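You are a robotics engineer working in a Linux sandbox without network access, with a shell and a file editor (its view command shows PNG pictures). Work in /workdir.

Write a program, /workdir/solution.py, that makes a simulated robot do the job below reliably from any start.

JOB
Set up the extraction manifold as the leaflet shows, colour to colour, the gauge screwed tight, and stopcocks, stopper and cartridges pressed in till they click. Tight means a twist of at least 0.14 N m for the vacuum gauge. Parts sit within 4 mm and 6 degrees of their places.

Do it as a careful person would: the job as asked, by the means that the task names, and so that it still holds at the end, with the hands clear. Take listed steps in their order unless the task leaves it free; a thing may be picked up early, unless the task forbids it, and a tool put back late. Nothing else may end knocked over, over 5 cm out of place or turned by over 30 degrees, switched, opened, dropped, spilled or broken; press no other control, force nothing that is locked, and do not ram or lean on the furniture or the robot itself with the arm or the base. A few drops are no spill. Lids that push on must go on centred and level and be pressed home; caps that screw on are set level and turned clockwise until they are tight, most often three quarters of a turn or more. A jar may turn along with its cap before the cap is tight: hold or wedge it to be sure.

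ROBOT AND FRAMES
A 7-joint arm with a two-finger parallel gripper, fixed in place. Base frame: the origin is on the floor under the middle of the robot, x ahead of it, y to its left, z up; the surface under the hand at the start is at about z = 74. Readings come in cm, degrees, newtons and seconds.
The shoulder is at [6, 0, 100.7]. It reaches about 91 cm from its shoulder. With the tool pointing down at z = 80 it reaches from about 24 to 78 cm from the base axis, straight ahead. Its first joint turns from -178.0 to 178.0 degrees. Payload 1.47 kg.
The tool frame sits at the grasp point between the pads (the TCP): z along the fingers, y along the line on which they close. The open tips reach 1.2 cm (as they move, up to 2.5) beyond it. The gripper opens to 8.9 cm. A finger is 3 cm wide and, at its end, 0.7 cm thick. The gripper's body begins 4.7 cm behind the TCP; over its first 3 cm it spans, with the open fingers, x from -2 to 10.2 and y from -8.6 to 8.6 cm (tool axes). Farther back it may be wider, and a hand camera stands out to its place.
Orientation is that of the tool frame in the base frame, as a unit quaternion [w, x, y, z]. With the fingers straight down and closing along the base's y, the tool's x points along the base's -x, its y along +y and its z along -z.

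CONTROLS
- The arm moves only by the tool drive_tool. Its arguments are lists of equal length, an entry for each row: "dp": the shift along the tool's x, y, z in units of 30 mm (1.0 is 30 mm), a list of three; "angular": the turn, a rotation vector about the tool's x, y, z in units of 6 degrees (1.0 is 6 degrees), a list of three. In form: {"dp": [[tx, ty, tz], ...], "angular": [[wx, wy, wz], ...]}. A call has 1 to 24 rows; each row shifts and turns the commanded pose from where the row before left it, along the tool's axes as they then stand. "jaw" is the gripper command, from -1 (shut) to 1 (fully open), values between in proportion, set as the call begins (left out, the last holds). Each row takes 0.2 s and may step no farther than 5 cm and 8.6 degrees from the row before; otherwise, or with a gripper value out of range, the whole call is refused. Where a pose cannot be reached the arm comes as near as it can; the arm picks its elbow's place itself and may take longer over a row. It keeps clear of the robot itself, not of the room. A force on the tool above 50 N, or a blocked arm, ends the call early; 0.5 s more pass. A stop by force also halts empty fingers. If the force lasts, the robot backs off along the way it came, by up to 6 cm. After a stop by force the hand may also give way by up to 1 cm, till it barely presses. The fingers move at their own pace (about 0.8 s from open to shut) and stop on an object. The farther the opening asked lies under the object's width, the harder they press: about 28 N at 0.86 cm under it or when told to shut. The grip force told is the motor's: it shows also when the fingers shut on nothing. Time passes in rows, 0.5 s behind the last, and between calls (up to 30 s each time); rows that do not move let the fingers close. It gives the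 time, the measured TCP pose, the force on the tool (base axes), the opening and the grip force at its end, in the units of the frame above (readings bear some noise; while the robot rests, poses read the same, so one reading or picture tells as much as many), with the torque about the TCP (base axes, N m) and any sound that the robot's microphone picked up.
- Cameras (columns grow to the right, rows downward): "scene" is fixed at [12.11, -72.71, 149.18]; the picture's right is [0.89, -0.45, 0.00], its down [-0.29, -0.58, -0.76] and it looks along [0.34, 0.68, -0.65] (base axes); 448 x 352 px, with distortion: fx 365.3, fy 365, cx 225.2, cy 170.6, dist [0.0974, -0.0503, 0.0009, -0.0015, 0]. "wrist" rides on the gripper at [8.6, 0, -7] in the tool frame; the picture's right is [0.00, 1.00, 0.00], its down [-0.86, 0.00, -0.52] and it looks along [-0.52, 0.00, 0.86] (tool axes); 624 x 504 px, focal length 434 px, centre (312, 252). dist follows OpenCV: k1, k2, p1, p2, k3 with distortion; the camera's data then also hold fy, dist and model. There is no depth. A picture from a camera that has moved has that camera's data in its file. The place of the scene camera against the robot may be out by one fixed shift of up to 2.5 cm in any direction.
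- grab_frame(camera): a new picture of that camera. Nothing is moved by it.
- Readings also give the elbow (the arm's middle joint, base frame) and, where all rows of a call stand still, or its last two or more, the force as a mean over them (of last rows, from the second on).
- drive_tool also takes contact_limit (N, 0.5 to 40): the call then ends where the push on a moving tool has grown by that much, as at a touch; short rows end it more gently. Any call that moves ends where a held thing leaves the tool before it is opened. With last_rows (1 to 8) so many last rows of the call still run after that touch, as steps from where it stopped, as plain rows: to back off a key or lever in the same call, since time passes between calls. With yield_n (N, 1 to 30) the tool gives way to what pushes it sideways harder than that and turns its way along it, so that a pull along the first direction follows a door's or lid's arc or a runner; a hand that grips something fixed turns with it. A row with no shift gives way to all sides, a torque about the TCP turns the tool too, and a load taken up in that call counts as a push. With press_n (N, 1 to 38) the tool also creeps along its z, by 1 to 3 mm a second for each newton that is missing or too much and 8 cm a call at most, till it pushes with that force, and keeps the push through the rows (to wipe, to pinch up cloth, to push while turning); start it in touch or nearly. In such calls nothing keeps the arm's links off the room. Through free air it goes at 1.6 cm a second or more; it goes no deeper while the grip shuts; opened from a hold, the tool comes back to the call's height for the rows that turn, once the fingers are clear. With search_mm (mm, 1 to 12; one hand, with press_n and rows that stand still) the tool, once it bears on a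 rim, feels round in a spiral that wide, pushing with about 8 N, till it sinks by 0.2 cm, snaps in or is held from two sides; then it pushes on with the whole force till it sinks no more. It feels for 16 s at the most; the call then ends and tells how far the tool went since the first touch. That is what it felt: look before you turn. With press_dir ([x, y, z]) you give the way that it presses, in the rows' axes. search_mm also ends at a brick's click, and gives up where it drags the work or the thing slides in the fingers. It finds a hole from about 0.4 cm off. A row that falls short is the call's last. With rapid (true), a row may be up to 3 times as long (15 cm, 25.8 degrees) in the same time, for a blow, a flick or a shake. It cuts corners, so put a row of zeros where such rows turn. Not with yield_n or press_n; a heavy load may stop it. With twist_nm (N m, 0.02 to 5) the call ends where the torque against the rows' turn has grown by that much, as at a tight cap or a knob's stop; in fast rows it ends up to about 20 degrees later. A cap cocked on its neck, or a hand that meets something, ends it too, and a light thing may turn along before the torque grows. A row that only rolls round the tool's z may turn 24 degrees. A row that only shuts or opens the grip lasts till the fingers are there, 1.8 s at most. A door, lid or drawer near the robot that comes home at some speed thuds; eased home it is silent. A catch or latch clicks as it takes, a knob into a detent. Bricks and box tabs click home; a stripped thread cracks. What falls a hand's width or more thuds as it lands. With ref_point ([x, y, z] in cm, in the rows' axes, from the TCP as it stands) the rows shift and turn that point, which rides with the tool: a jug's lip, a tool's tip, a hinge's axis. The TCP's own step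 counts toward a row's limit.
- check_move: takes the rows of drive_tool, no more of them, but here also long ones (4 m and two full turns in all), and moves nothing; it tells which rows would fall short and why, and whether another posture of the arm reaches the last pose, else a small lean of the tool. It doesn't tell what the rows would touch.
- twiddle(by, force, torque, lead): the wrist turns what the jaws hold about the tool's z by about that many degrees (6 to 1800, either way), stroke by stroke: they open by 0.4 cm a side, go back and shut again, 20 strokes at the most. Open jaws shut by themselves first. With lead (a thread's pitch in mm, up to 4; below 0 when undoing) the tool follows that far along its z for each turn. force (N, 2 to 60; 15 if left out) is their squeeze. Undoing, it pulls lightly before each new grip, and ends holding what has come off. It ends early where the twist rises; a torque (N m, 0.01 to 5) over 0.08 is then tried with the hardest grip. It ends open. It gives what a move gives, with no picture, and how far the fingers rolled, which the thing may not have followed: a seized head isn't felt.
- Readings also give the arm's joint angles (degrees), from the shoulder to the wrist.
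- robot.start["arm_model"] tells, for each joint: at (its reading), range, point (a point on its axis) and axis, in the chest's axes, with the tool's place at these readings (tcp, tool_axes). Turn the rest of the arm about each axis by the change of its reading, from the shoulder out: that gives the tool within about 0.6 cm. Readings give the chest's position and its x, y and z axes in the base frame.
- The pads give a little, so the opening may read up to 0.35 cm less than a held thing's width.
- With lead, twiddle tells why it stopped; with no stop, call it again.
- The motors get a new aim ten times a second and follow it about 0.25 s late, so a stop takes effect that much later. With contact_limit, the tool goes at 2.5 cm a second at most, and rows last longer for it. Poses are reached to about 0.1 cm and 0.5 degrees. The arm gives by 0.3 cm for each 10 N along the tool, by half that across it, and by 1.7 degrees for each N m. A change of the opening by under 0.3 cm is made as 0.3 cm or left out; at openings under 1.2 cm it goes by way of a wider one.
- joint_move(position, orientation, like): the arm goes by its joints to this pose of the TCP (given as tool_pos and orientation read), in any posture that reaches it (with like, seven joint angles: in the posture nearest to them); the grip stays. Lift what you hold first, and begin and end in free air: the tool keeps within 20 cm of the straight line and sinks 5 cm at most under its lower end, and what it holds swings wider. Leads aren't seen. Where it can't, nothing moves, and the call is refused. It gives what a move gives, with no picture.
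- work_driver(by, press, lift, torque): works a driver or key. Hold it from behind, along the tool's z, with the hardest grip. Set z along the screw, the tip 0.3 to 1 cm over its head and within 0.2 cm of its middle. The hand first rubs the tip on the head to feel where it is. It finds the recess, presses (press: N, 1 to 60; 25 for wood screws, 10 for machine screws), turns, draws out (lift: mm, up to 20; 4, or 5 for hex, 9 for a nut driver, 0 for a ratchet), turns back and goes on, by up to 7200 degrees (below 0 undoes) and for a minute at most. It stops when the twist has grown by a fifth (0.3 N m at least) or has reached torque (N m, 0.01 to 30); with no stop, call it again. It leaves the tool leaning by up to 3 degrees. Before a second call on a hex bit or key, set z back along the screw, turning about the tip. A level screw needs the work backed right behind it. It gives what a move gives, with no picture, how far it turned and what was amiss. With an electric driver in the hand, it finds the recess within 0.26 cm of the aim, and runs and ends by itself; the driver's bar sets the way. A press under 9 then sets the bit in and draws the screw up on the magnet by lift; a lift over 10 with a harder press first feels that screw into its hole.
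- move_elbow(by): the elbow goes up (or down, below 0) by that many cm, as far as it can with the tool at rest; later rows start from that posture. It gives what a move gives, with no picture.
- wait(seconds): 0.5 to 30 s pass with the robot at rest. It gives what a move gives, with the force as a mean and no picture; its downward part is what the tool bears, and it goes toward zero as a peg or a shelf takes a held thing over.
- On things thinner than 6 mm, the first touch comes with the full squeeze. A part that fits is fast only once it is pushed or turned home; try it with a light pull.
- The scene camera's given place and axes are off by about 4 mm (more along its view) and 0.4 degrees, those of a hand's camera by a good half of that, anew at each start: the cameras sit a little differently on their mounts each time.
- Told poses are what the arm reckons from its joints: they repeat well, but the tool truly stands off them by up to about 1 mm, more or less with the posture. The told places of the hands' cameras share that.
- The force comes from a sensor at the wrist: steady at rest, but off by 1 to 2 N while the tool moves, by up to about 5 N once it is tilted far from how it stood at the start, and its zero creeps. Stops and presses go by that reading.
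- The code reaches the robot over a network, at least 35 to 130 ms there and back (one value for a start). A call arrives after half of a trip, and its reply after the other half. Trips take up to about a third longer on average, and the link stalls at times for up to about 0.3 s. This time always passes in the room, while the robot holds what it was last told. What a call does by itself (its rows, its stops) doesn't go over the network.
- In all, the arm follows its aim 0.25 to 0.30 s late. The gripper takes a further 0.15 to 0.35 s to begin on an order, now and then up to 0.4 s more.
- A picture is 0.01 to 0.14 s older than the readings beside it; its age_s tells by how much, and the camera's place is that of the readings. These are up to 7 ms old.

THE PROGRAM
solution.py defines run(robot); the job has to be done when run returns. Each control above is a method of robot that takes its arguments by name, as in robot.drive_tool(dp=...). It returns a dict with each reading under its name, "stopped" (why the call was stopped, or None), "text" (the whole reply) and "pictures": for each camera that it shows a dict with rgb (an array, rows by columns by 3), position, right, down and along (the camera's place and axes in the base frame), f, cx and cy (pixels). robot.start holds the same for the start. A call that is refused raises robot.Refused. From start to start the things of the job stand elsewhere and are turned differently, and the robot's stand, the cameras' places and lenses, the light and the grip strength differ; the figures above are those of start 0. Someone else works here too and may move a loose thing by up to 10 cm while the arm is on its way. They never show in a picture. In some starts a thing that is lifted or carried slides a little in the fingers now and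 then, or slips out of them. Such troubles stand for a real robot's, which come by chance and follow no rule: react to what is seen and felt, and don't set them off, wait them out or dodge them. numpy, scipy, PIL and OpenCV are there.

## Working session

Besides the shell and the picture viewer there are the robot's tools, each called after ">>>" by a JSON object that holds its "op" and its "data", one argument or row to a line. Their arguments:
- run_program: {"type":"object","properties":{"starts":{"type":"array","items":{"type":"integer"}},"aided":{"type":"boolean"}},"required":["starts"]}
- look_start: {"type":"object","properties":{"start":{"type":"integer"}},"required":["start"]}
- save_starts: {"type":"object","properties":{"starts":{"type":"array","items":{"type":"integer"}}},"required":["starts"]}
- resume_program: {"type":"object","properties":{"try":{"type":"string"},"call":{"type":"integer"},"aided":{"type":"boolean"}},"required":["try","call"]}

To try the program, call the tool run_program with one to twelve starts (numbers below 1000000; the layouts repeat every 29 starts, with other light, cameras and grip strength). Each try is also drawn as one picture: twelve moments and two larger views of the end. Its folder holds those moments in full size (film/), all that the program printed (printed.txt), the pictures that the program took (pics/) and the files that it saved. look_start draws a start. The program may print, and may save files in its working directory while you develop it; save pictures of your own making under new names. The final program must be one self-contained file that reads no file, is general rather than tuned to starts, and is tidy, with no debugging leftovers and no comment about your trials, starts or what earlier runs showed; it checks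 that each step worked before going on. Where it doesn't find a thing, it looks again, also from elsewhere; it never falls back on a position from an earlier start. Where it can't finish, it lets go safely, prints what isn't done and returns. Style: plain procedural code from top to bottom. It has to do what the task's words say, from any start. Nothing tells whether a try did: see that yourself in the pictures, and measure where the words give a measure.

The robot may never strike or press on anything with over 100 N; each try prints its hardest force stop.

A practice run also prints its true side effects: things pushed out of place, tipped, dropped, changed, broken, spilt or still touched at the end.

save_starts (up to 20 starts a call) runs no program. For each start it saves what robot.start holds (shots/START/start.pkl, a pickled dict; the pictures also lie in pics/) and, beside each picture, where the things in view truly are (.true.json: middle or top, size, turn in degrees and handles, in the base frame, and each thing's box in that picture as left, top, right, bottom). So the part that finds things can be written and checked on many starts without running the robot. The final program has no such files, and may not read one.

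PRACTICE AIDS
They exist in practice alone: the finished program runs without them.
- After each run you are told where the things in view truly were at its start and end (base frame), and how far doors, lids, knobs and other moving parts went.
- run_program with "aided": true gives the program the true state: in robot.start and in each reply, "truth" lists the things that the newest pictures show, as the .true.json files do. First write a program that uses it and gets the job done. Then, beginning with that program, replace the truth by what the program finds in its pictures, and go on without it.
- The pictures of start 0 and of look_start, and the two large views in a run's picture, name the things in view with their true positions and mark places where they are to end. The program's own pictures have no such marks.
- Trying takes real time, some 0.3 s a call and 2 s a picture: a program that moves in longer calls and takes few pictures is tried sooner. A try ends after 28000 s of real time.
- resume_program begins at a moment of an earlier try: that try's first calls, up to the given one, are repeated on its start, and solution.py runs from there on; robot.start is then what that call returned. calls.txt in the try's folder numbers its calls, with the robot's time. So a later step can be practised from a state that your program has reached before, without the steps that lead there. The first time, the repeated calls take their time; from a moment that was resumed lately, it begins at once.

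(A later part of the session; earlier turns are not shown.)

```bash
cd /workdir && cat src/a_base.py src/b_things.py
```

```text
"""Set up the extraction manifold: gauge, rack, tubes, lid, stopper, stopcocks, cartridges.

Lengths are in cm, angles in degrees, poses are 4x4 matrices in the base frame.
"""
import itertools
import pickle, time  #DBG

import cv2
import numpy as np
from scipy.ndimage import gaussian_filter1d, map_coordinates

TABLE = 74.0
MAST = np.array([-12.0, 16.0])    # the post on the robot's own stand
X, Y, Z = np.eye(3)

STATE = {}    # the robot, its last reading, what it holds, the camera's corrections
ARM = {}      # the arm's model, its ease (at 0 it may fold up tightly) and the berth that the fingers keep
THINGS = {}   # name -> pose, as last seen
ON = {}       # name -> the thing that it stands in or on, unless that is the table
DONE = set()  # names of the parts that are in their final places


# ---------------------------------------------------------------- geometry

def unit(v):
    return v / np.maximum(np.linalg.norm(v, axis=-1, keepdims=True), 1e-9)


def way(angle):
    """Level unit vector that points along this heading."""
    return np.array([np.cos(np.radians(angle)), np.sin(np.radians(angle)), 0.0])


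def heading(v):
    return np.degrees(np.arctan2(v[1], v[0]))


def wrap(angle):
    return (angle + 180.0) % 360.0 - 180.0


def frame(rotation=np.eye(3), origin=(0, 0, 0)):
    pose = np.eye(4)
    pose[:3, :3], pose[:3, 3] = rotation, origin
    return pose


def turn(axis, angle):
    return frame(cv2.Rodrigues(np.radians(angle) * np.asarray(axis, float))[0])


def shift(v):
    return frame(origin=v)


def inverse(pose):
    return frame(pose[:3, :3].T, -pose[:3, :3].T @ pose[:3, 3])


def apply(pose, points):
    return np.asarray(points, float) @ pose[:3, :3].T + pose[:3, 3]


def turn_between(a, b):
    """Rotation vector from pose a to pose b, in a's axes and in degrees."""
    return np.degrees(cv2.Rodrigues(a[:3, :3].T @ b[:3, :3])[0].ravel())


def apart(a, b):
    return np.linalg.norm(a[:3, 3] - b[:3, 3])


def level(origin, angle):
    """Upright pose whose x axis points along this heading."""
    return shift(origin) @ turn(Z, angle)


def turned(pose, pivot, angle):
    """The pose turned about the vertical through a point of its own."""
    point = apply(pose, pivot)
    return level(point, angle) @ shift(-point) @ pose


def hand(angle, pitch=0.0, roll=0.0):
    """Tool orientation: camera side along this heading; pitch leans the fingers that way."""
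    return turn(Z, angle) @ turn(X, 180 + roll) @ turn(Y, pitch)


def bearing(point):
    """Heading and distance of a point from the arm's first axis."""
    v = point[:2] - ARM["points"][0, :2]
    return heading(v), np.hypot(*v)


# ---------------------------------------------------------------- kinematics

def load_arm(start):
    model = start["arm_model"]
    chest = frame(np.array(start["chest axes"]).T, start["chest position"])
    axes = unit(np.array(model["axis"]) @ chest[:3, :3].T)
    cross = np.array([np.cross(np.eye(3), axis) for axis in axes])
    ARM.update(zero=np.radians(model["at"]), limits=np.radians(model["range"]),
               points=apply(chest, model["point"]), axes=axes, cross=cross, cross2=cross @ cross,
               tool=chest @ frame(np.array(model["tool_axes"]).T, model["tcp"]), ease=1, berth=0.15)


def forward(joints):
    """Tool pose, and a point on and the direction of each joint's axis."""
    change = (joints - ARM["zero"])[:, None, None]
    turns = np.eye(3) + np.sin(change) * ARM["cross"] + (1 - np.cos(change)) * ARM["cross2"]
    rotation, offset = np.eye(3), np.zeros(3)
    points, axes = np.empty((7, 3)), np.empty((7, 3))
    for i in range(7):
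        points[i] = rotation @ ARM["points"][i] + offset
        axes[i] = rotation @ ARM["axes"][i]
        rotation = rotation @ turns[i]
        offset = points[i] - rotation @ ARM["points"][i]
    return frame(rotation, offset) @ ARM["tool"], points, axes


def mast_room(joints):
    """The room that elbow and forearm leave round the mast."""
    points = forward(joints)[1]
    return np.min(np.linalg.norm(np.linspace(points[3], points[5], 6)[:, :2] - MAST, axis=1) - (15, 12, 12, 12, 12, 12))


def solve(pose, joints):
    """Joint angles near these that reach the pose with the elbow up, or None."""
    margin = np.radians([8, 8, 8, 5, 4 + 8 * ARM["ease"], 8, 3 + 15 * ARM["ease"]])
    low, high = ARM["limits"][:, 0] + margin, ARM["limits"][:, 1] - margin
    low[3], high[0] = np.radians([6 + 18 * ARM["ease"], 100])
    for i in range(36):
        tool, points, axes = forward(joints)
        error = np.r_[(pose[:3, 3] - tool[:3, 3]) / 30,
                      cv2.Rodrigues(pose[:3, :3] @ tool[:3, :3].T)[0].ravel()]
        jacobian = np.vstack([np.cross(axes, tool[:3, 3] - points).T / 30, axes.T])
        back = jacobian.T @ np.linalg.inv(jacobian @ jacobian.T + 1e-4 * np.eye(6))
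        pull = np.zeros(7)
        pull[2] = -0.7 * joints[2] * (i < 24)
        step = back @ (error - jacobian @ pull) + pull
        if np.abs(step).max() < 4e-3:
            break
        joints = np.clip(joints + step * min(1.0, 0.5 / np.abs(step).max()), low, high)
    return joints if np.linalg.norm(error) < 5e-3 and abs(joints[2]) < 0.5 and mast_room(joints) > 0 else None


def posture(pose):
    """The plain elbow-up posture for a pose, or None where it is out of reach."""
    wrist = apply(pose, [0, 0, -25])
    nearest = 15 + 6 * ARM["ease"]
    if not 1.2 * nearest < np.linalg.norm(wrist - ARM["points"][1]) < 74 or bearing(wrist)[1] < nearest:
        return None
    angle = bearing(wrist)[0]
    roll = wrap(angle - heading(pose[:3, 0] + pose[:3, 2] * pose[2, 0]))
    found = [solve(pose, np.radians([angle, 10, 0, 85, 0, 70, np.clip(roll, -150, 150)]))]
    if pose[:3, 2] @ way(angle) > 0.2:
        found.append(solve(pose, np.radians([angle, 30, 0, 120, 0, -50, np.clip(roll, -90, 90)])))
        if abs(roll) > 90 and ARM["ease"] <= 0:
            found += [solve(pose, np.radians([angle, 0, 0, 150, twist, 30, 0])) for twist in (-150, 150)]
    found = [joints for joints in found if joints is not None]
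    return min(found, key=lambda joints: abs(joints[4]) + 0.6 * abs(joints[6]), default=None)


def tool_pose():
    w, *v = unit(np.array(STATE["reading"]["orientation"], float))
    cross = np.cross(np.eye(3), v)
    return frame(np.eye(3) + 2 * w * cross + 2 * cross @ cross, STATE["reading"]["tool_pos"])


def joint_angles():
    return np.radians(STATE["reading"]["joint angles"])


def quaternion(pose):
    vector = cv2.Rodrigues(pose[:3, :3].copy())[0].ravel()
    half = np.linalg.norm(vector) / 2
    return [float(np.cos(half))] + (unit(vector) * np.sin(half)).tolist()



# ---------------------------------------------------------------- the things
# Things that stand have their origin on the table, x toward the gauge's end and y to the back.
# Small parts have it in the middle of their top, with z up and x toward a stopcock's handle.

HUES = {"red": 4, "yellow": 42, "green": 135, "blue": 226, "purple": 274}
PLACES = {"red": -8.5, "yellow": -5.5, "green": -2.5, "blue": 2.5, "purple": 5.5, "black": 8.5}
GAUGE_PORT = np.array([17.23, 0.0, 7.85])
HOLES = {"tube stand": (3.4 * np.arange(-2, 3), 4.0, 0.9),          # places along x, height, radius
         "cartridge stand": (3.6 * np.arange(-2, 3), 3.5, 0.875),
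         "stopcock stand": (3.2 * np.arange(-2.5, 3), 1.6, 0.28),
         "gauge stand": (np.zeros(1), 1.9, 0.55)}
PARTS = {"stopcock": (0.6, 3.0, 3.8), "stopper": (0.6, 1.9, 2.7),    # radius, body's length, whole length
         "cartridge": (0.78, 6.4, 7.4), "tube": (0.8, 9.0, 10.0), "gauge": (2.05, 2.65, 4.8)}
LYING = {"stopcock": (0.6, 0), "stopper": (0.6, 0), "cartridge": (1.05, 2.7),    # the top's height, the axis' dip
         "tube": (0.8, 0), "gauge": (2.05, 0)}
SEATS = {  # (part, base): how high the part's origin sits over the base's, and how deep the part goes in
    ("brass", "tank"): (0, 0), ("gauge", "brass"): (11.6, 1.05), ("gauge", "gauge stand"): (5.6, 1.1),
    ("rack", "tank"): (0.8, 12.0), ("lid", "tank"): (10.0, 2.8),
    ("tube", "rack"): (10.5, 5.7), ("tube", "tube stand"): (10.5, 3.5),
    ("stopper", "lid"): (6.9, 0.8), ("cartridge", "stopcock"): (6.6, 0.8),
    ("stopcock", "lid"): (8.0, 0.8), ("stopcock", "stopcock stand"): (4.58, 0.8)}
BOXES = {  # x from, x to, y from, y to, z from, z to
    "tank": [(-11.7, 11.7, -4.75, 4.75, 0, 0.8),
             (-11.7, 11.7, -4.75, -4.15, 0, 12.8), (-11.7, 11.7, 4.15, 4.75, 0, 12.8),
             (-11.7, -11.1, -4.75, 4.75, 0, 12.8), (11.1, 11.7, -4.75, 4.75, 0, 12.8)],
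    "brass": [(16.25, 18.2, -0.98, 0.98, 4.4, 7.85), (11.7, 17, -0.7, 0.7, 5.1, 6.5), (16.8, 17.7, 0, 4.1, 5.2, 6.2)],
    "table's end": [(0, 50, -30, 99, 0, 24)],
    "rack": [(-10.8, 10.8, -3.8, 3.8, 0, 6.2), (-0.6, 0.6, -2, 2, 6.2, 11.3)],
    "lid": [(-12.25, 12.25, -5.25, 5.25, 0, 4), (-9.2, 9.2, -0.65, 0.65, 4, 5),
            (-0.6, 0.6, -2.2, 2.2, 4, 6.6)],
    "leaflet": [(-21, 21, 2.4 * i, 19.3, 0, 6.7 * (i + 1)) for i in range(4)],
    "tube stand": [(-9.3, 9.3, -2.5, 2.5, 0, 4)],
    "cartridge stand": [(-9.9, 9.9, -2.7, 2.7, 0, 3.5)],
    "stopcock stand": [(-10.9, 10.9, -2.9, 2.9, 0, 1.6)],
    "gauge stand": [(-2.85, 2.85, -2.85, 2.85, 0, 1.9)],
    "stopcock": [(-0.6, 0.6, -0.6, 0.6, -3.8, 0), (-0.8, 1.2, -0.35, 0.35, -2.5, -0.9)],
    "stopper": [(-0.6, 0.6, -0.6, 0.6, -2.7, 0)],
    "cartridge": [(-0.8, 0.8, -0.8, 0.8, -7.4, 0), (-1.05, 1.05, -1.05, 1.05, -0.25, 0)],
    "tube": [(-0.8, 0.8, -0.8, 0.8, -10, 0)],
    "gauge": [(-2.05, 2.05, -2.05, 2.05, -2.65, 0), (-0.7, 0.7, -0.7, 0.7, -4.8, -2.65)]}
MOVED = 13.0    # how far from its last place a loose thing is looked for
LIGHT = np.ones(3) / 3
ACROSS = np.array([[0, 0, -1.0], [1, 0, 0], [0, -1, 0]])    # a lying part's axes, its tip along x


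def kind_of(name):
    first, _, rest = name.partition(" ")
    return rest if first in HUES else name


def colour_of(name):
    first = name.split()[0]
    return first if first in HUES else "black"


def tint(colour):
    """Weights on red, green and blue that answer to this colour and not to grey."""
    if colour == "black":
        return -LIGHT
    rgb = cv2.cvtColor(np.float32([[[HUES[colour], 1, 1]]]), cv2.COLOR_HSV2RGB)[0, 0]
    return unit(rgb - rgb.mean())


def spots(xs, ys, zs):
    return np.array(list(itertools.product(np.atleast_1d(xs), np.atleast_1d(ys), np.atleast_1d(zs))), float)


def corners(box):
    return spots(box[:2], box[2:4], box[4:])


def circle(x, z, radius, count=8):
    return np.array([way(angle) * radius + (x, 0, z) for angle in np.arange(count) * 360 / count])


def lying(pose):
    return abs(pose[2, 2]) < 0.7


def site(pose):
    """The level frame at a thing's origin; where it lies, x points to its tip."""
    return level(pose[:3, 3], heading(-pose[:3, 2] if lying(pose) else pose[:3, 0]))


def floors(point=None):
    """The heights of the table and of the flat tops on which a part may lie; or of those under this point."""
    tops = [(THINGS[name], BOXES[name][0]) for name in ("lid", "rack", *HOLES) if name in THINGS]
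    return [TABLE] + [pose[2, 3] + box[5] for pose, box in tops
                      if point is None or (np.abs(apply(inverse(pose), point)[:2]) < box[1:4:2]).all()]


def laid(kind):
    """A lying part's pose over its floor, the tip along x."""
    return shift(Z * LYING[kind][0]) @ turn(Y, LYING[kind][1]) @ frame(ACROSS)


def home_of(name):
    """The thing on which a part belongs in the end."""
    return {"gauge": "brass", "rack": "tank", "lid": "tank", "tube": "rack", "stopper": "lid", "stopcock": "lid",
            "cartridge": f"{colour_of(name)} stopcock"}[kind_of(name)]


def sockets_for(name):
    """The things in which a part can sit."""
    return [base for base, pose in THINGS.items() if (kind_of(name), kind_of(base)) in SEATS and not lying(pose)]


def at_rest(name, pose):
    """The nearest pose in which a thing can truly rest: level, and at the height of what bears it."""
    kind, own = kind_of(name), np.eye(4)
    heights = [TABLE + (PARTS[kind][2] if kind in PARTS else 0)]
    heights += [THINGS[base][2, 3] + SEATS[kind, kind_of(base)][0] for base in sockets_for(name)]
    if kind in PARTS and lying(pose):
        own, heights = laid(kind) @ turn(Z, heading((inverse(site(pose) @ laid(kind)) @ pose)[:3, 0])), floors()
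    floor = min(heights, key=lambda height: abs(height + own[2, 3] - pose[2, 3]))
    return shift(Z * (floor - pose[2, 3])) @ site(pose) @ own


def seats(name, base):
    """The poses in which a part can sit in this base, in the base's frame."""
    kind = kind_of(name)
    if base in HOLES:
        taken = [(inverse(THINGS[base]) @ THINGS[rider])[0, 3] for rider in riders_of(base) if rider != name]
        places = [x for x in HOLES[base][0] if all(abs(x - other) > 1 for other in taken)]
    elif base in ("rack", "lid"):
        places = [PLACES[colour_of(name)]]
    else:
        places = [GAUGE_PORT[0] * (base == "brass")]
    spins = [0] if base == "tank" else [-90] if (kind, base) == ("stopcock", "lid") else range(0, 360, 15)
    return [level((x, 0, SEATS[kind, kind_of(base)][0]), spin) for x in places for spin in spins]


def is_home(name):
    """Whether a part, as last seen, sits in its place."""
    base = home_of(name)
    return ON.get(name) == base and apart(THINGS[base] @ seats(name, base)[0], THINGS[name]) < 0.4


def mark_fallen(name, into_seat):
    """Note where a lost thing is to be looked for first: in a seat right under it, or on the floor there."""
    kind, pose = kind_of(name), THINGS[name]
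    ON.pop(name, None)
    DONE.discard(name)
    for base in sockets_for(name) * into_seat:
        for seat in seats(name, base):
            if np.linalg.norm((THINGS[base] @ seat - pose)[:2, 3]) < 1.2:
                ON[name], THINGS[name] = base, level((THINGS[base] @ seat)[:3, 3], heading(pose[:3, 0]))
                return
    place = level((*pose[:2, 3], max(floors(pose[:3, 3])) if kind in PARTS else TABLE), heading(site(pose)[:3, 0]))
    THINGS[name] = place @ laid(kind) if kind in PARTS else place


def middle(name):
    return apply(THINGS[name], corners(BOXES[kind_of(name)][0]).mean(0))


def riders_of(name):
    return [one for rider, base in ON.items() if base == name for one in [rider] + riders_of(rider)]


def bases_of(name):
    return [ON[name]] + bases_of(ON[name]) if name in ON else []


def move_to(name, pose):
    """Note a thing's new pose; what stands on it goes along."""
    for rider in [rider for rider, base in ON.items() if base == name]:
        move_to(rider, pose @ inverse(THINGS[name]) @ THINGS[rider])
    THINGS[name] = pose


def beside(xs, inner, outer, z):
    """Pairs of points on both sides of a strip along x: those on it, and those off it."""
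    return spots(xs, [-inner, inner], z), spots(xs, [-outer, outer], z)


def templates(name):
    """The ways a thing may look on the table, as (seed, tests, own pose in the template's frame).

    A seed is (layer, smallest and largest area of a blob in it, where that blob may be, leeway).
    A test is (colour, points on it), (colour, points on it, False) for points off it,
    or ("light", lighter points, darker points, ratio).
    """
    kind, colour = kind_of(name), colour_of(name)
    if kind == "stopcock":
        return [((colour, 1.5, 6.5, (0, 0, 0.6), 0.4),
                 [(colour, np.r_[spots([-1.25, -0.9], [-0.3, 0, 0.3], 0.7), spots([0, 1.25], [-0.35, 0.35], 0.7)]),
                  (colour, np.r_[spots([-2.1, 2.1], [-0.4, 0.4], 0.6), spots([-1, 0, 1], [-1.1, 1.1], 0.6)], False),
                  ("light", spots([2.0, 2.0, 2.0], 0, 0.6), spots(2.0, [-0.7, 0.7, 0.9], 0.6), 1.25),
                  ("light", spots([1.9, 2.1], 0, 0.6), spots([-2.0, -2.3], 0, 0.6), 1.2),
                  ("plain", np.r_[spots([-2.3, 2.9], [-0.5, 0.5], 0.6), spots([-1.4, 1.9], [-1.1, 1.1], 0.6)])],
                 shift(-1.5 * X) @ laid(kind))]
    if kind == "cartridge":
        return [((colour, 1.5, 6.5, (0, 0, 1.0), 0.4),
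                 [(colour, spots([-0.65, 0, 0.65], [-0.4, 0, 0.4], 1.2)),
                  (colour, np.r_[spots([-1.7, 1.7, 3.5], 0, 1.2), spots(0, [-1.4, 1.4], 0.9)], False),
                  ("light", *beside([3.0, 3.8], 0.35, 1.4, 0.9), 1.35),
                  ("light", *beside([-1.7], 0.3, 1.7, 1.1), 1.15),
                  ("light", spots(3.7, [-0.3, 0.3], 0.9), spots(-3.3, [-0.3, 0.3], 0.9), 1.35)],
                 shift(-2.0 * X) @ laid(kind))]
    if kind == "tube":
        return [((colour, 2.0, 7.0, (0, 0, 0.8), 0.4),
                 [(colour, spots([-0.8, 0, 0.8], [-0.4, 0, 0.4], 1.1)),
                  (colour, np.r_[spots([-1.8, 1.8], [-0.4, 0.4], 1.0), spots([-0.7, 0.7], [-1.3, 1.3], 0.8)], False)],
                 shift(-2.05 * X) @ laid(kind))]
    if kind == "stopper":
        return [(("dark", 1.4, 5.0, (0.1, 0, 0.6), 0.4),
                 [("light", *beside([-0.6, 0, 0.6], 0.3, 1.2, 0.6)[::-1], 1.8),
                  ("light", spots([-1.6, 1.5, 1.5], 0, 0.6) + spots(0, [0, -0.7, 0.7], 0),
                   spots([-0.6, 0.6, 0.6], 0, 0.6), 1.8),
                  ("light", spots(1.45, [-0.65, 0.65], 0.6), spots(1.45, [0, 0], 0.6), 1.4),
                  ("plain", circle(0.2, 0.6, 2.0, 16))],
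                 shift(-0.95 * X) @ laid(kind))]
    if kind == "gauge":
        return [(("white", 6.0, 14.0, (0, 0, 4.8), 0.4),
                 [("light", circle(0, 4.8, 1.25, 16), circle(0, 4.8, 2.02, 16), 1.7),
                  ("light", circle(0, 4.8, 1.25, 16), circle(0, 4.8, 2.8, 16), 1.25)],
                 shift((0, 0, 4.8))),
                (("yellow", 1.2, 5.0, (3.5, 0, 2.05), 0.6),
                 [("yellow", np.r_[spots(3.2, [-0.55, 0, 0.55], 2.3), spots([4.0, 4.5], 0, 2.1)]),
                  ("yellow", np.r_[spots([1.2, 5.7], 0, 2.05), spots(4.6, [-1.1, 1.1], 2.05)], False),
                  ("light", *beside([1.0, 1.6, 2.2], 1.6, 3.2, 2.05)[::-1], 1.3),
                  ("light", spots(0.3, [-0.6, 0, 0.6], 4.0), spots(1.4, [-0.6, 0, 0.6], 4.0), 1.3)],
                 laid(kind))]
    if kind == "tank":
        return [(("yellow", 4.0, 25.0, (16.0, 0.5, 6.0), 1.2),
                 [("yellow", spots([13, 14, 15, 16], 0, 5.8)),
                  ("yellow", spots(17.23, [1.6, 2.4, 3.2], 5.7)),
                  ("yellow", np.r_[spots([14, 15], [-1.1, 1.1], 5.8), spots([16.2, 18.3], 3.2, 5.7)], False),
                  ("yellow", circle(17.23, 7.85, 0.72)),
                  ("light", circle(17.23, 7.85, 0.72), circle(17.23, 7.85, 0.2), 1.3)],
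                 np.eye(4))]
    if kind in ("rack", "lid"):
        _, length, _, width, _, z = BOXES[kind][0]
        last, plate = circle(8.5, z, 1.15), circle(8.5, z, 1.7)
        return [(("red", 1.5, 7.0, (-8.5, 0, z), 0.5),
                 [(ring, circle(PLACES[ring], z, 1.12, 12)) for ring in ("purple", "yellow", "red")]
                 + [("light", *beside(np.linspace(-9, 9, 5), width - 1.2, width + 2.5, z), 1.2),
                    ("light", plate, last, 2.0) if kind == "lid" else ("light", last, plate * 1.0, 0.6)],
                 np.eye(4))]
    places, z, radius = HOLES[kind]
    _, length, _, width, _, _ = BOXES[kind][0]
    holes = spots(places, [0, 0], z)
    sunk = ("light", spots(places, [-radius - 0.6, radius + 0.6], z), holes, 1.5)
    top = spots(np.linspace(0.6 - length, length - 0.6, 7), [0.6 - width, width - 0.6], z)
    around = spots(np.linspace(-length, length, 7), [-width - 0.7, width + 0.7], z)
    ends = spots([-length - 0.8, length + 0.8], [-1.5, 0, 1.5], z)
    if kind == "cartridge stand":
        return [(("dark", 1.0, 4.0, (0, 0, z), 0.3),
                 [sunk, ("light", spots([-7.2, 7.2], 1.6, z), spots([-7.2, 7.2], 0, z), 1.5), ("blue", top)],
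                 np.eye(4))]
    if kind == "stopcock stand":
        return [(("dark", 0.08, 0.7, (1.6, 0, z), 0.15),
                 [sunk, ("light", spots([-8, 8], 0.9, z), spots([-8, 8], 0, z), 1.5),
                  ("light", spots(places + 1.0, 0, z), spots(places, 0, z), 1.5), ("blue", top, False)],
                 np.eye(4))]
    if kind == "gauge stand":
        inside = np.r_[spots([-2.2, 2.2], [-2, 0, 2], z), spots([-2, 0, 2], [-2.2, 2.2], z)]
        outside = np.r_[spots([-4.3, 4.3], [-2, 0, 2], z), spots([-2, 0, 2], [-4.3, 4.3], z)]
        return [(("dark", 0.5, 1.6, (0, 0, z), 0.2),
                 [("light", circle(0, z, 1.0), circle(0, z, 0.3), 1.6), ("light", outside, inside, 1.15),
                  ("blue", inside, False)], np.eye(4))]
    return [(("blue", 50.0, 260.0, (0, 0, z - 0.7), 2.0),
             [("blue", top), ("blue", np.r_[around, ends], False)], np.eye(4))]


def edges(name):
    """A thing's visible edges, as (form, place, sizes, weights that read higher on the inner side)."""
    kind, paint, here = kind_of(name), tint(colour_of(name)), np.eye(4)
    if kind == "stopcock":
        return [("rod", here, (-3.02, 0, 0.61), paint), ("pin", here, (-3.8, -3.1, 0.2), LIGHT),
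                ("ring", here, (0.3,), -paint),
                ("rod", shift((0, 0, -1.95)) @ turn(Y, -90), (0.55, 0.78, 0.34), LIGHT - paint / 2),
                ("rod", shift((1.08, 0, 0)), (-2.52, -0.91, 0.15), LIGHT - paint / 2)]
    if kind == "stopper":
        return [("rod", here, (-1.89, 0, 0.6), paint), ("pin", here, (-2.7, -2.0, 0.19), paint)]
    if kind == "cartridge":
        return [("sleeve", here, (-2.98, -1.01, 0.79), paint), ("sides", here, (-6.1, -3.3, 0.785), LIGHT),
                ("pin", here, (-7.4, -6.7, 0.2), LIGHT)]
    if kind == "tube":
        return [("sleeve", here, (-3.18, -0.92, 0.82), paint - 0.7 * LIGHT * (colour_of(name) != "yellow"))]
    if kind == "gauge":
        return [("ring", here, (1.89,), LIGHT), ("sleeve", here, (-2.6, -0.66, 2.12), -LIGHT),
                ("rod", here, (-4.8, -3.8, 0.45), tint("yellow")), ("sides", here, (-3.6, -2.8, 0.82), tint("yellow"))]
    if kind == "brass":
        return [("ring", shift(GAUGE_PORT), (0.5,), -LIGHT),
                ("sides", shift(GAUGE_PORT), (-3.1, -0.1, 0.98), tint("yellow")),
                ("sides", shift((0, 0, 5.8)) @ turn(Y, 90), (12.8, 15.8, 0.57), tint("yellow")),
                ("sides", shift((GAUGE_PORT[0], 0, 5.7)) @ turn(X, -90), (1.3, 3.8, 0.38), tint("yellow"))]
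    if kind == "tank":
        return edges("brass") + [("plate", shift((0, 0, 12.77)), (11.69, 4.72), -LIGHT)]
    _, length, _, width, _, z = BOXES[kind][0]
    if kind == "rack":
        return [("ring", shift((PLACES[ring], 0, z)), (radius,), sign * tint(ring))
                for ring in HUES for radius, sign in ((1.39, 1), (0.875, -1))]
    if kind == "lid":
        return ([("ring", shift((x, 0, z)), (1.32,), tint(ring)) for ring, x in PLACES.items()]
                + [("ring", shift((x, 0, 5.0)), (0.21,), -LIGHT) for x in PLACES.values()])
    if kind == "tube stand":
        return [("plate", shift((0, 0, z)), (length, width), tint("blue"))]
    places, _, radius = HOLES[kind]
    return [("ring", shift((x, 0, z - 0.07)), (radius,), -LIGHT) for x in places]
```

```bash
cd /workdir && cat src/f_planning.py src/d_motion.py
```

```text
# ---------------------------------------------------------------- choosing how to hold and where to put

FROM_ABOVE = {"tube": 2.0, "gauge": 1.9, "stopcock": 0.7}    # how far the fingers come down a standing part
FROM_BEHIND = {"tube": 2.5, "gauge": 1.4, "stopcock": 0.4, "stopper": 0.45, "cartridge": 2.9}    # and a lying one
FINS = {"rack": (11.3, 4.0, 2.8, 2.8), "lid": (6.6, 4.4, 1.25, 2.2)}    # height, length, grip on faces and on ends
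LOOSE = 0.9    # how far the jaws open to let go


def depth_in(name, base):
    return SEATS[kind_of(name), kind_of(base)][1] if base else 0.0


def holding(point, orientation, width, cost, fitting):
    """A hold that has the fingers' lowest part at this point. A fitting one lets the part be put in its seat."""
    corner = 1.6 * np.sign(np.round(orientation[2, 0], 2))
    return dict(tool=shift(point) @ orientation @ shift((corner, 0, -fingertip(width))),
                width=width, cost=cost, fitting=fitting)


def holds(name):
    """The ways to take a thing as it now rests, in the frame of its site, the plainest first."""
    kind, pose = kind_of(name), THINGS[name]
    if kind in FINS:
        top, length, on_faces, on_ends = FINS[kind]
        return [holding(Z * (top - grip), hand(angle + side, pitch), width, cost + abs(pitch) / 15, True)
                for pitch in (0, 12, 24, 36, 48, -12, -24) for side in (0, 180)
                for angle, width, grip, cost in ((90, 1.2, on_faces, 0), (0, length, on_ends, 2))]
    radius, body, length = PARTS[kind]
    if not lying(pose):
        pitches, asides = {"tube": ((0, 10, 20, -10), (0, 0.5, -0.5)), "gauge": ((0, 20, 40, -20), (0,))}.get(
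            kind, ((0,), (0,)))
        return [holding(-Z * FROM_ABOVE[kind] + way(angle) * aside, hand(angle, pitch), 2 * radius,
                        abs(pitch) / 5 + abs(aside) / 2 + abs(wrap(angle - 180)) / 40 * (kind == "stopcock"), True)
                for pitch in pitches for aside in asides for angle in range(0, 360, 15)] * (kind in FROM_ABOVE)
    low = -Z * (LYING[kind][0] - max(0.1, radius - 1) - 0.1 * (pose[2, 3] > TABLE + 2.5))
    found = [holding(X * FROM_BEHIND[kind] + low, hand(0, pitch), 2 * radius, abs(pitch - 60) / 5, True)
             for pitch in ((60, 52, 66, 45) if body > 4 else (60, 66, 54))]
    across = 2.05 if kind == "stopcock" and abs(pose[2, 0]) < 0.6 else 2 * radius
    waist = {"stopcock": 2.0, "cartridge": 3.6}.get(kind, body / 2)
    for angle, pitch in itertools.product(range(0, 360, 15), (0, 10, 20, 40, 55, -10, -20, -27, -35)):
        sine, cosine = np.abs(way(angle)[1::-1])
        endwise = length * sine + across * cosine < (across + 3.2 * sine) / max(cosine, 0.01)
        width = length * sine + across * cosine if endwise else (across + 3.2 * sine) / cosine
        cost = abs(pitch) / 20 + 12 * sine * cosine + 3 * endwise
        insets = (0, 1.1, -1.1) if pitch == 0 else (0.2 * np.sign(pitch), 11 / pitch, 21 / pitch)
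        alongs = (0,) if endwise or body < 3 else (0, 1, -1) if body < 4 else (0, 1.2, -1.2, 2.2, -2.2)
        found += [holding(X * (length / 2 if endwise else waist + along) + low - inset * way(angle), hand(angle, pitch),
                          width, cost + abs(along) + abs(inset), False)
                  for inset in insets for along in alongs if width < 8]
    return found


def effort(boxes, pose, gap, away):
    """How awkward it is for the hand to be at this pose and to draw away from it; infinite if it cannot."""
    room = np.inf
    for share in (0, 1, 0.5, 0.2):
        room = min(room, clearance(boxes, shift(away * share) @ pose, gap, low=True))
        if room < -0.05:
            return np.inf
    *_, twist, bend, roll = np.degrees(posture(pose))
    strain = (abs(twist) + abs(roll)) / 120 + np.clip((35 - bend) / 20, 0, 2)
    return 3 * max(0, 0.6 - room) + 0.5 * max(0, 2 - room) + strain


def rate(boxes, pose, hold):
    """The hold on a thing at this pose, with the opening and the way in that suit it best, and its whole cost."""
    tool, best = site(pose) @ hold["tool"], dict(hold, cost=np.inf)
    if clearance(boxes, tool, hold["width"] + 0.6, low=True) < -0.05:
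        return best
    failures = sum(apart(tool, old) < 0.8 and np.linalg.norm(turn_between(tool, old)) < 5 for old in STATE["failed"])
    for slant, (play, extra) in itertools.product((0, 1, 9), ((1.4, 0), (0.9, 1), (0.6, 2))):
        cost = hold["cost"] + 5 * failures + extra + min(slant, 2)
        if best["cost"] > cost + 1:
            away, opening = 5 * unit(Z - slant * tool[:3, 2]), min(hold["width"] + play, WIDE)
            cost += effort(boxes, tool, opening, away)
            if cost < best["cost"]:
                best = dict(hold, cost=cost, opening=opening, away=away)
    return best


def rank(boxes, pose, options, margin):
    """The holds that come within this margin of the best, rated and in order."""
    rated, least = [], np.inf
    for hold in sorted(options, key=lambda hold: hold["cost"]):
        if hold["cost"] < least + margin:
            rated.append(rate(boxes, pose, hold))
            least = min(least, rated[-1]["cost"])
    return sorted(rated, key=lambda hold: hold["cost"])


def best_seat(name, grip, width, base):
    """The seat in this base that is easiest to reach with this grip: its cost and its pose there."""
    upright_only = base == home_of(name) and kind_of(name) in ("gauge", "stopcock")
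    if base not in THINGS or (kind_of(name), kind_of(base)) not in SEATS or upright_only and grip[2, 2] > -0.99:
        return np.inf, None
    boxes, away = surroundings(name), Z * (depth_in(name, base) + 4)
    return min(((effort(boxes, THINGS[base] @ seat @ inverse(grip), width + LOOSE, away), seat)
                for seat in seats(name, base)), key=lambda one: one[0], default=(np.inf, None))


def best_spot(name, grip, width, rest, next_hold):
    """A free place on the table for a thing that rested like this, where the next hold on it comes easy."""
    boxes, load, best = surroundings(name), load_points(name), (np.inf, None)
    centre = corners(BOXES[kind_of(name)][0]).mean(0)
    here = apply(rest, centre) * (1, 1, 0)
    places = STATE["spots"] * (1, 1, 0)
    costs = (np.linalg.norm(places - here, axis=1) / 40
             + np.maximum(0, 5 - distances(boxes, STATE["spots"] + Z)) / 2)
    for first, spot in sorted(zip(costs, places), key=lambda one: one[0])[:60]:
        for spin in range(0, 360, 30):
            pose = level(spot, bearing(spot)[0] + spin - heading(site(rest)[:3, 0])) @ shift(-here) @ rest
            if first + 1 < best[0] and distances(boxes, apply(pose, load)).min() > 1.5:
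                cost = first + effort(boxes, site(pose) @ next_hold["tool"], next_hold["width"] + 1.4, 5 * Z)
                if cost < best[0]:
                    cost += effort(boxes, pose @ inverse(grip), width + LOOSE, 5 * Z)
                    best = min(best, (cost, pose), key=lambda one: one[0])
    return best


def best_move(name, aside):
    """The cost of the best hold on a thing, that hold, the base to take it to and its pose there."""
    pose, options = THINGS[name], holds(name)
    boxes = surroundings(name) if kind_of(name) in PARTS else surroundings()
    fitting = rank(boxes, pose, [hold for hold in options if hold["fitting"]], 6)
    best, home = (np.inf, None, None, None), home_of(name)
    for detour, base in ((0, home), (4, f"{kind_of(name)} stand"), (10, None)):
        stays = base == ON.get(name, "") and (base != home or kind_of(name) == "stopcock")
        if best[0] < detour or stays or base is None and name in ON or base and aside:
            continue
        ranked = fitting if base or kind_of(name) in FINS else rank(
            boxes, pose, [hold for hold in options if not hold["fitting"]], 0)
        for tried, hold in enumerate(ranked):
            if detour + hold["cost"] >= best[0] or best[0] < np.inf and tried > (12 if base else 1):
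                break
            grip = inverse(site(pose) @ hold["tool"]) @ pose
            cost, seat = (best_seat(name, grip, hold["width"], base) if base
                          else best_spot(name, grip, hold["width"], pose, options[0]))
            best = min(best, (detour + hold["cost"] + cost, hold, base, seat), key=lambda one: one[0])
    return best


def plan(name, aside=False):
    """The next move of a thing, or one that only sets it aside: hold, base (None for the table) and pose there."""
    for ease, berth in ((1, 0.15), (0, 0.15), (0, -0.25)):
        ARM.update(ease=ease, berth=berth)
        cost, hold, base, seat = best_move(name, aside)
        if cost < np.inf:
            note(f"plan {name} -> {base} cost {cost:.1f} ease {ease} berth {berth} hold {hold['cost']:.1f} w{hold['width']:.1f} pitch {np.degrees(np.arcsin(hold['tool'][2, 0])):.0f} head {heading(hold['tool'][:3, 0]):.0f} seat {seat[:3, 3].round(1)} {heading(site(seat)[:3, 0]):.0f}")  #DBG
            ARM["ease"] -= 0.2    # leeway for the small corrections that come on the way
            return hold, base, seat
    return None


def neighbours(name):
    """The other parts that lie close to a thing, the nearest first."""
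    around = apply(THINGS[name], load_points(name))
    gaps = {other: distances(stack([(pose, BOXES[kind_of(other)][0])]), around).min()
            for other, pose in THINGS.items() if other != name and lying(pose)}
    return [other for other in sorted(gaps, key=gaps.get) if gaps[other] < 5]


# ---------------------------------------------------------------- moving

OPEN = 3.0    # with this much room all round, the arm may swing by its joints
WIDE = 8.88   # the jaws' full opening
STILL = [[0.0, 0.0, 0.0]]


def note(text):  #DBG
    STATE.setdefault("log", []).append(f"{STATE.get('calls', 0)} t{STATE['reading']['t']:.0f} {text}")  #DBG
    if "robot" in STATE: open("log.txt", "a").write(STATE["log"][-1] + "\n")  #DBG
  #DBG
  #DBG
def order(control, **arguments):
    """Give the robot an order, listen for a click, and notice if the load has slipped out."""
    try:
        reply = STATE["reading"] = getattr(STATE["robot"], control)(**arguments)
    except STATE["robot"].Refused as refusal:
        raise ValueError(f"a move was refused: {refusal}") from None
    STATE["calls"] = STATE.get("calls", 0) + 1  #DBG
    if reply.get("stopped") or reply.get("heard"): note(f"{control}: {str(reply.get('stopped'))[:60]} heard {reply.get('heard')} F{reply['ft_force']} at {reply['tool_pos']}")  #DBG
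    STATE["clicked"] |= "snap" in str(reply.get("heard"))
    name = STATE["held"]
    if name:
        THINGS[name] = tool_pose() @ STATE["grip"]
        if reply["finger_gap"] < 0.5 or "left the tool" in str(reply["stopped"]):
            STATE["held"] = None
            mark_fallen(name, True)
            raise RuntimeError(f"the {name} slipped out of the fingers")
    return reply


def set_jaws(gap):
    if abs(gap - STATE["reading"]["finger_gap"]) > 0.25:
        order("drive_tool", dp=STILL, angular=STILL, jaw=float(np.clip(2 * gap / WIDE - 1, -1, 1)))


def follow(poses, **options):
    """Drive the tool through these poses, one for each row; tells whether it got to the end."""
    for first in range(0, len(poses), 24):
        chain = [tool_pose()] + poses[first:first + 24]
        steps = [inverse(a) @ b for a, b in zip(chain, chain[1:])]
        if order("drive_tool", dp=[(step[:3, 3] / 3).tolist() for step in steps],
                 angular=[(turn_between(np.eye(4), step) / 6).tolist() for step in steps], **options)["stopped"]:
            return False
    return True


def line(start, end, step):
    spin = turn_between(start, end)
    count = int(max(apart(start, end) / step, np.linalg.norm(spin) / 5)) + 1
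    return [shift((end - start)[:3, 3] * share) @ start @ turn(spin, share)
            for share in np.arange(1, count + 1) / count]


def glide(goal, step=1.5, **options):
    return follow(line(tool_pose(), goal, step), **options)


def settle(goal, point=(0, 0, 2)):
    """Go to a pose nearby and correct it till this point of the tool is truly there."""
    for _ in range(3):
        if not glide(goal, 0.5, contact_limit=6):
            return False
        if np.linalg.norm(apply(tool_pose(), point) - apply(goal, point)) < 0.05:
            break
    return True


def room_at(boxes, pose, joints=None):
    """The room left round the hand as it is now, and round what it holds."""
    load = apply(STATE["grip"], load_points(STATE["held"])) if STATE["held"] else None
    return clearance(boxes, pose, STATE["reading"]["finger_gap"], load, joints)


def way_out(boxes, pose):
    """The nearest pose in the open to which a straight line leads from here, or the roomiest such."""
    first = room_at(boxes, pose)
    inward, back = -way(bearing(pose[:3, 3])[0]), -pose[:3, 2]
    ends = [(min(first, OPEN), 0, pose)]
    for cost, direction in enumerate([Z, Z + back, back, Z + inward, Z + 3 * inward] * int(first < OPEN)):
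        for length in range(1, 25):
            end = shift(unit(direction) * length) @ pose
            room = room_at(boxes, end)
            if room < min(first, 0.3) - 0.3 or room == -9 and length > 2:
                break
            ends.append((min(room, OPEN), -length - 2 * cost, end))
            if room >= OPEN:
                break
    return max(ends, key=lambda end: end[:2])[2]


def raised(pose, height):
    """The posture for this pose higher up, and as much nearer the robot as the arm needs; or None."""
    inward = -way(bearing(pose[:3, 3])[0])
    options = (posture(shift(Z * height + inward * nearer) @ pose) for nearer in (0, 3, 6, 10, 15, 20, -5))
    return next((joints for joints in options if joints is not None), None)


def swing(start, end):
    """The postures on the way from one to the other, a few degrees apart."""
    return np.linspace(start, end, 2 + int(np.degrees(np.abs(end - start).max()) / 3))[1:]


def explore(start, end, is_clear):
    """Grow two trees of clear postures at random till they meet; gives the postures between their roots."""
    random, room = np.random.default_rng(0), np.radians([20, 35, 15, 35, 40, 40, 30])
    low = np.maximum(np.minimum(start, end) - room, ARM["limits"][:, 0] + 0.1)
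    high = np.minimum(np.maximum(start, end) + room, ARM["limits"][:, 1] - 0.1)
    trees = [[start]], [[end]]
    for attempt in range(1500):
        target = random.uniform(low, high)
        for tree, steps in zip(trees[::(-1) ** attempt], (4, 99)):
            branch = min(tree, key=lambda branch: np.linalg.norm(branch[-1] - target))
            reached = list(itertools.takewhile(is_clear, swing(branch[-1], target)[:steps]))
            if not reached:
                break
            target = reached[-1]
            tree.append(branch + [target])
        if np.allclose(trees[0][-1][-1], trees[1][-1][-1]):
            return trees[0][-1][1:] + trees[1][-1][-2:0:-1]
    raise RuntimeError("there is no clear way for the arm")


def plan_swings(boxes, goal):
    """Poses and postures that lead clear of everything from the present one to the goal."""
    here, start, end = tool_pose(), joint_angles(), posture(goal)
    ends = [(start, room_at(boxes, here, start)), (end, room_at(boxes, goal, end))]

    def is_clear(joints):
        offs = [np.degrees(np.abs(joints - one).max()) for one, _ in ends]
        needed = min(OPEN - 1, *[room - 0.4 + off / 30 for off, (_, room) in zip(offs, ends)])
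        return room_at(boxes, forward(joints)[0], joints) > needed and mast_room(joints) > -3

    def joined(*stops):
        return all(stop is not None for stop in stops) and all(
            is_clear(joints) for a, b in zip(stops, stops[1:]) for joints in swing(a, b))

    def routes():
        yield []
        for extra in (2, 6, 12):
            over = [raised(pose, max(here[2, 3], goal[2, 3]) + extra - pose[2, 3]) for pose in (here, goal)]
            yield from (over[:1], over[1:], over)

    stops = next((route for route in routes() if joined(start, *route, end)), None)
    if stops is None:
        stops, rest = [], explore(start, end, is_clear) + [end]
        while len(rest) > 1:
            last = next((i for i in range(len(rest))[::-1] if joined(([start] + stops)[-1], rest[i])), 0)
            stops, rest = stops + rest[:-1][last:last + 1], rest[last + 1:]
        note(f"way explored {len(stops)}")  #DBG
    return [(forward(stop)[0], stop) for stop in stops] + [(goal, end)]


def travel(goal):
    """Go out into the open, swing over, and come in to the goal along a straight line."""
    boxes = surroundings()
    if room_at(boxes, goal) < -0.5:
        raise RuntimeError("there is no room for the hand")
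    near = apart(tool_pose(), goal) < 16 and np.linalg.norm(turn_between(tool_pose(), goal)) < 20
    needed = min(1.0, room_at(boxes, tool_pose(), joint_angles()) - 0.2, room_at(boxes, goal) - 0.2)
    if not (near and all(room_at(boxes, pose) > needed for pose in line(tool_pose(), goal, 1.5))):
        out = way_out(boxes, tool_pose())
        if apart(out, tool_pose()) > 0.5 and not glide(out, contact_limit=12):
            raise RuntimeError("the hand met something on its way out")
        for pose, joints in plan_swings(boxes, way_out(boxes, goal)):
            try:
                arrived = not order("joint_move", position=pose[:3, 3].tolist(), orientation=quaternion(pose),
                                    like=np.degrees(joints).tolist())["stopped"]
            except ValueError as error:
                note(f"refused {str(error)[:150]}")  #DBG
                path = [forward(step)[0] for step in swing(joint_angles(), joints)[:-1]] + [pose]
                arrived = follow([part for a, b in zip([tool_pose()] + path, path) for part in line(a, b, 3)])
            if not arrived:
                raise RuntimeError("the arm was stopped on its way")
    guard = {"contact_limit": 8} if room_at(boxes, goal) < OPEN else {}
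    if apart(tool_pose(), goal) > 0.3 and not glide(goal, **guard):
        raise RuntimeError("the hand met something on its way in")
```

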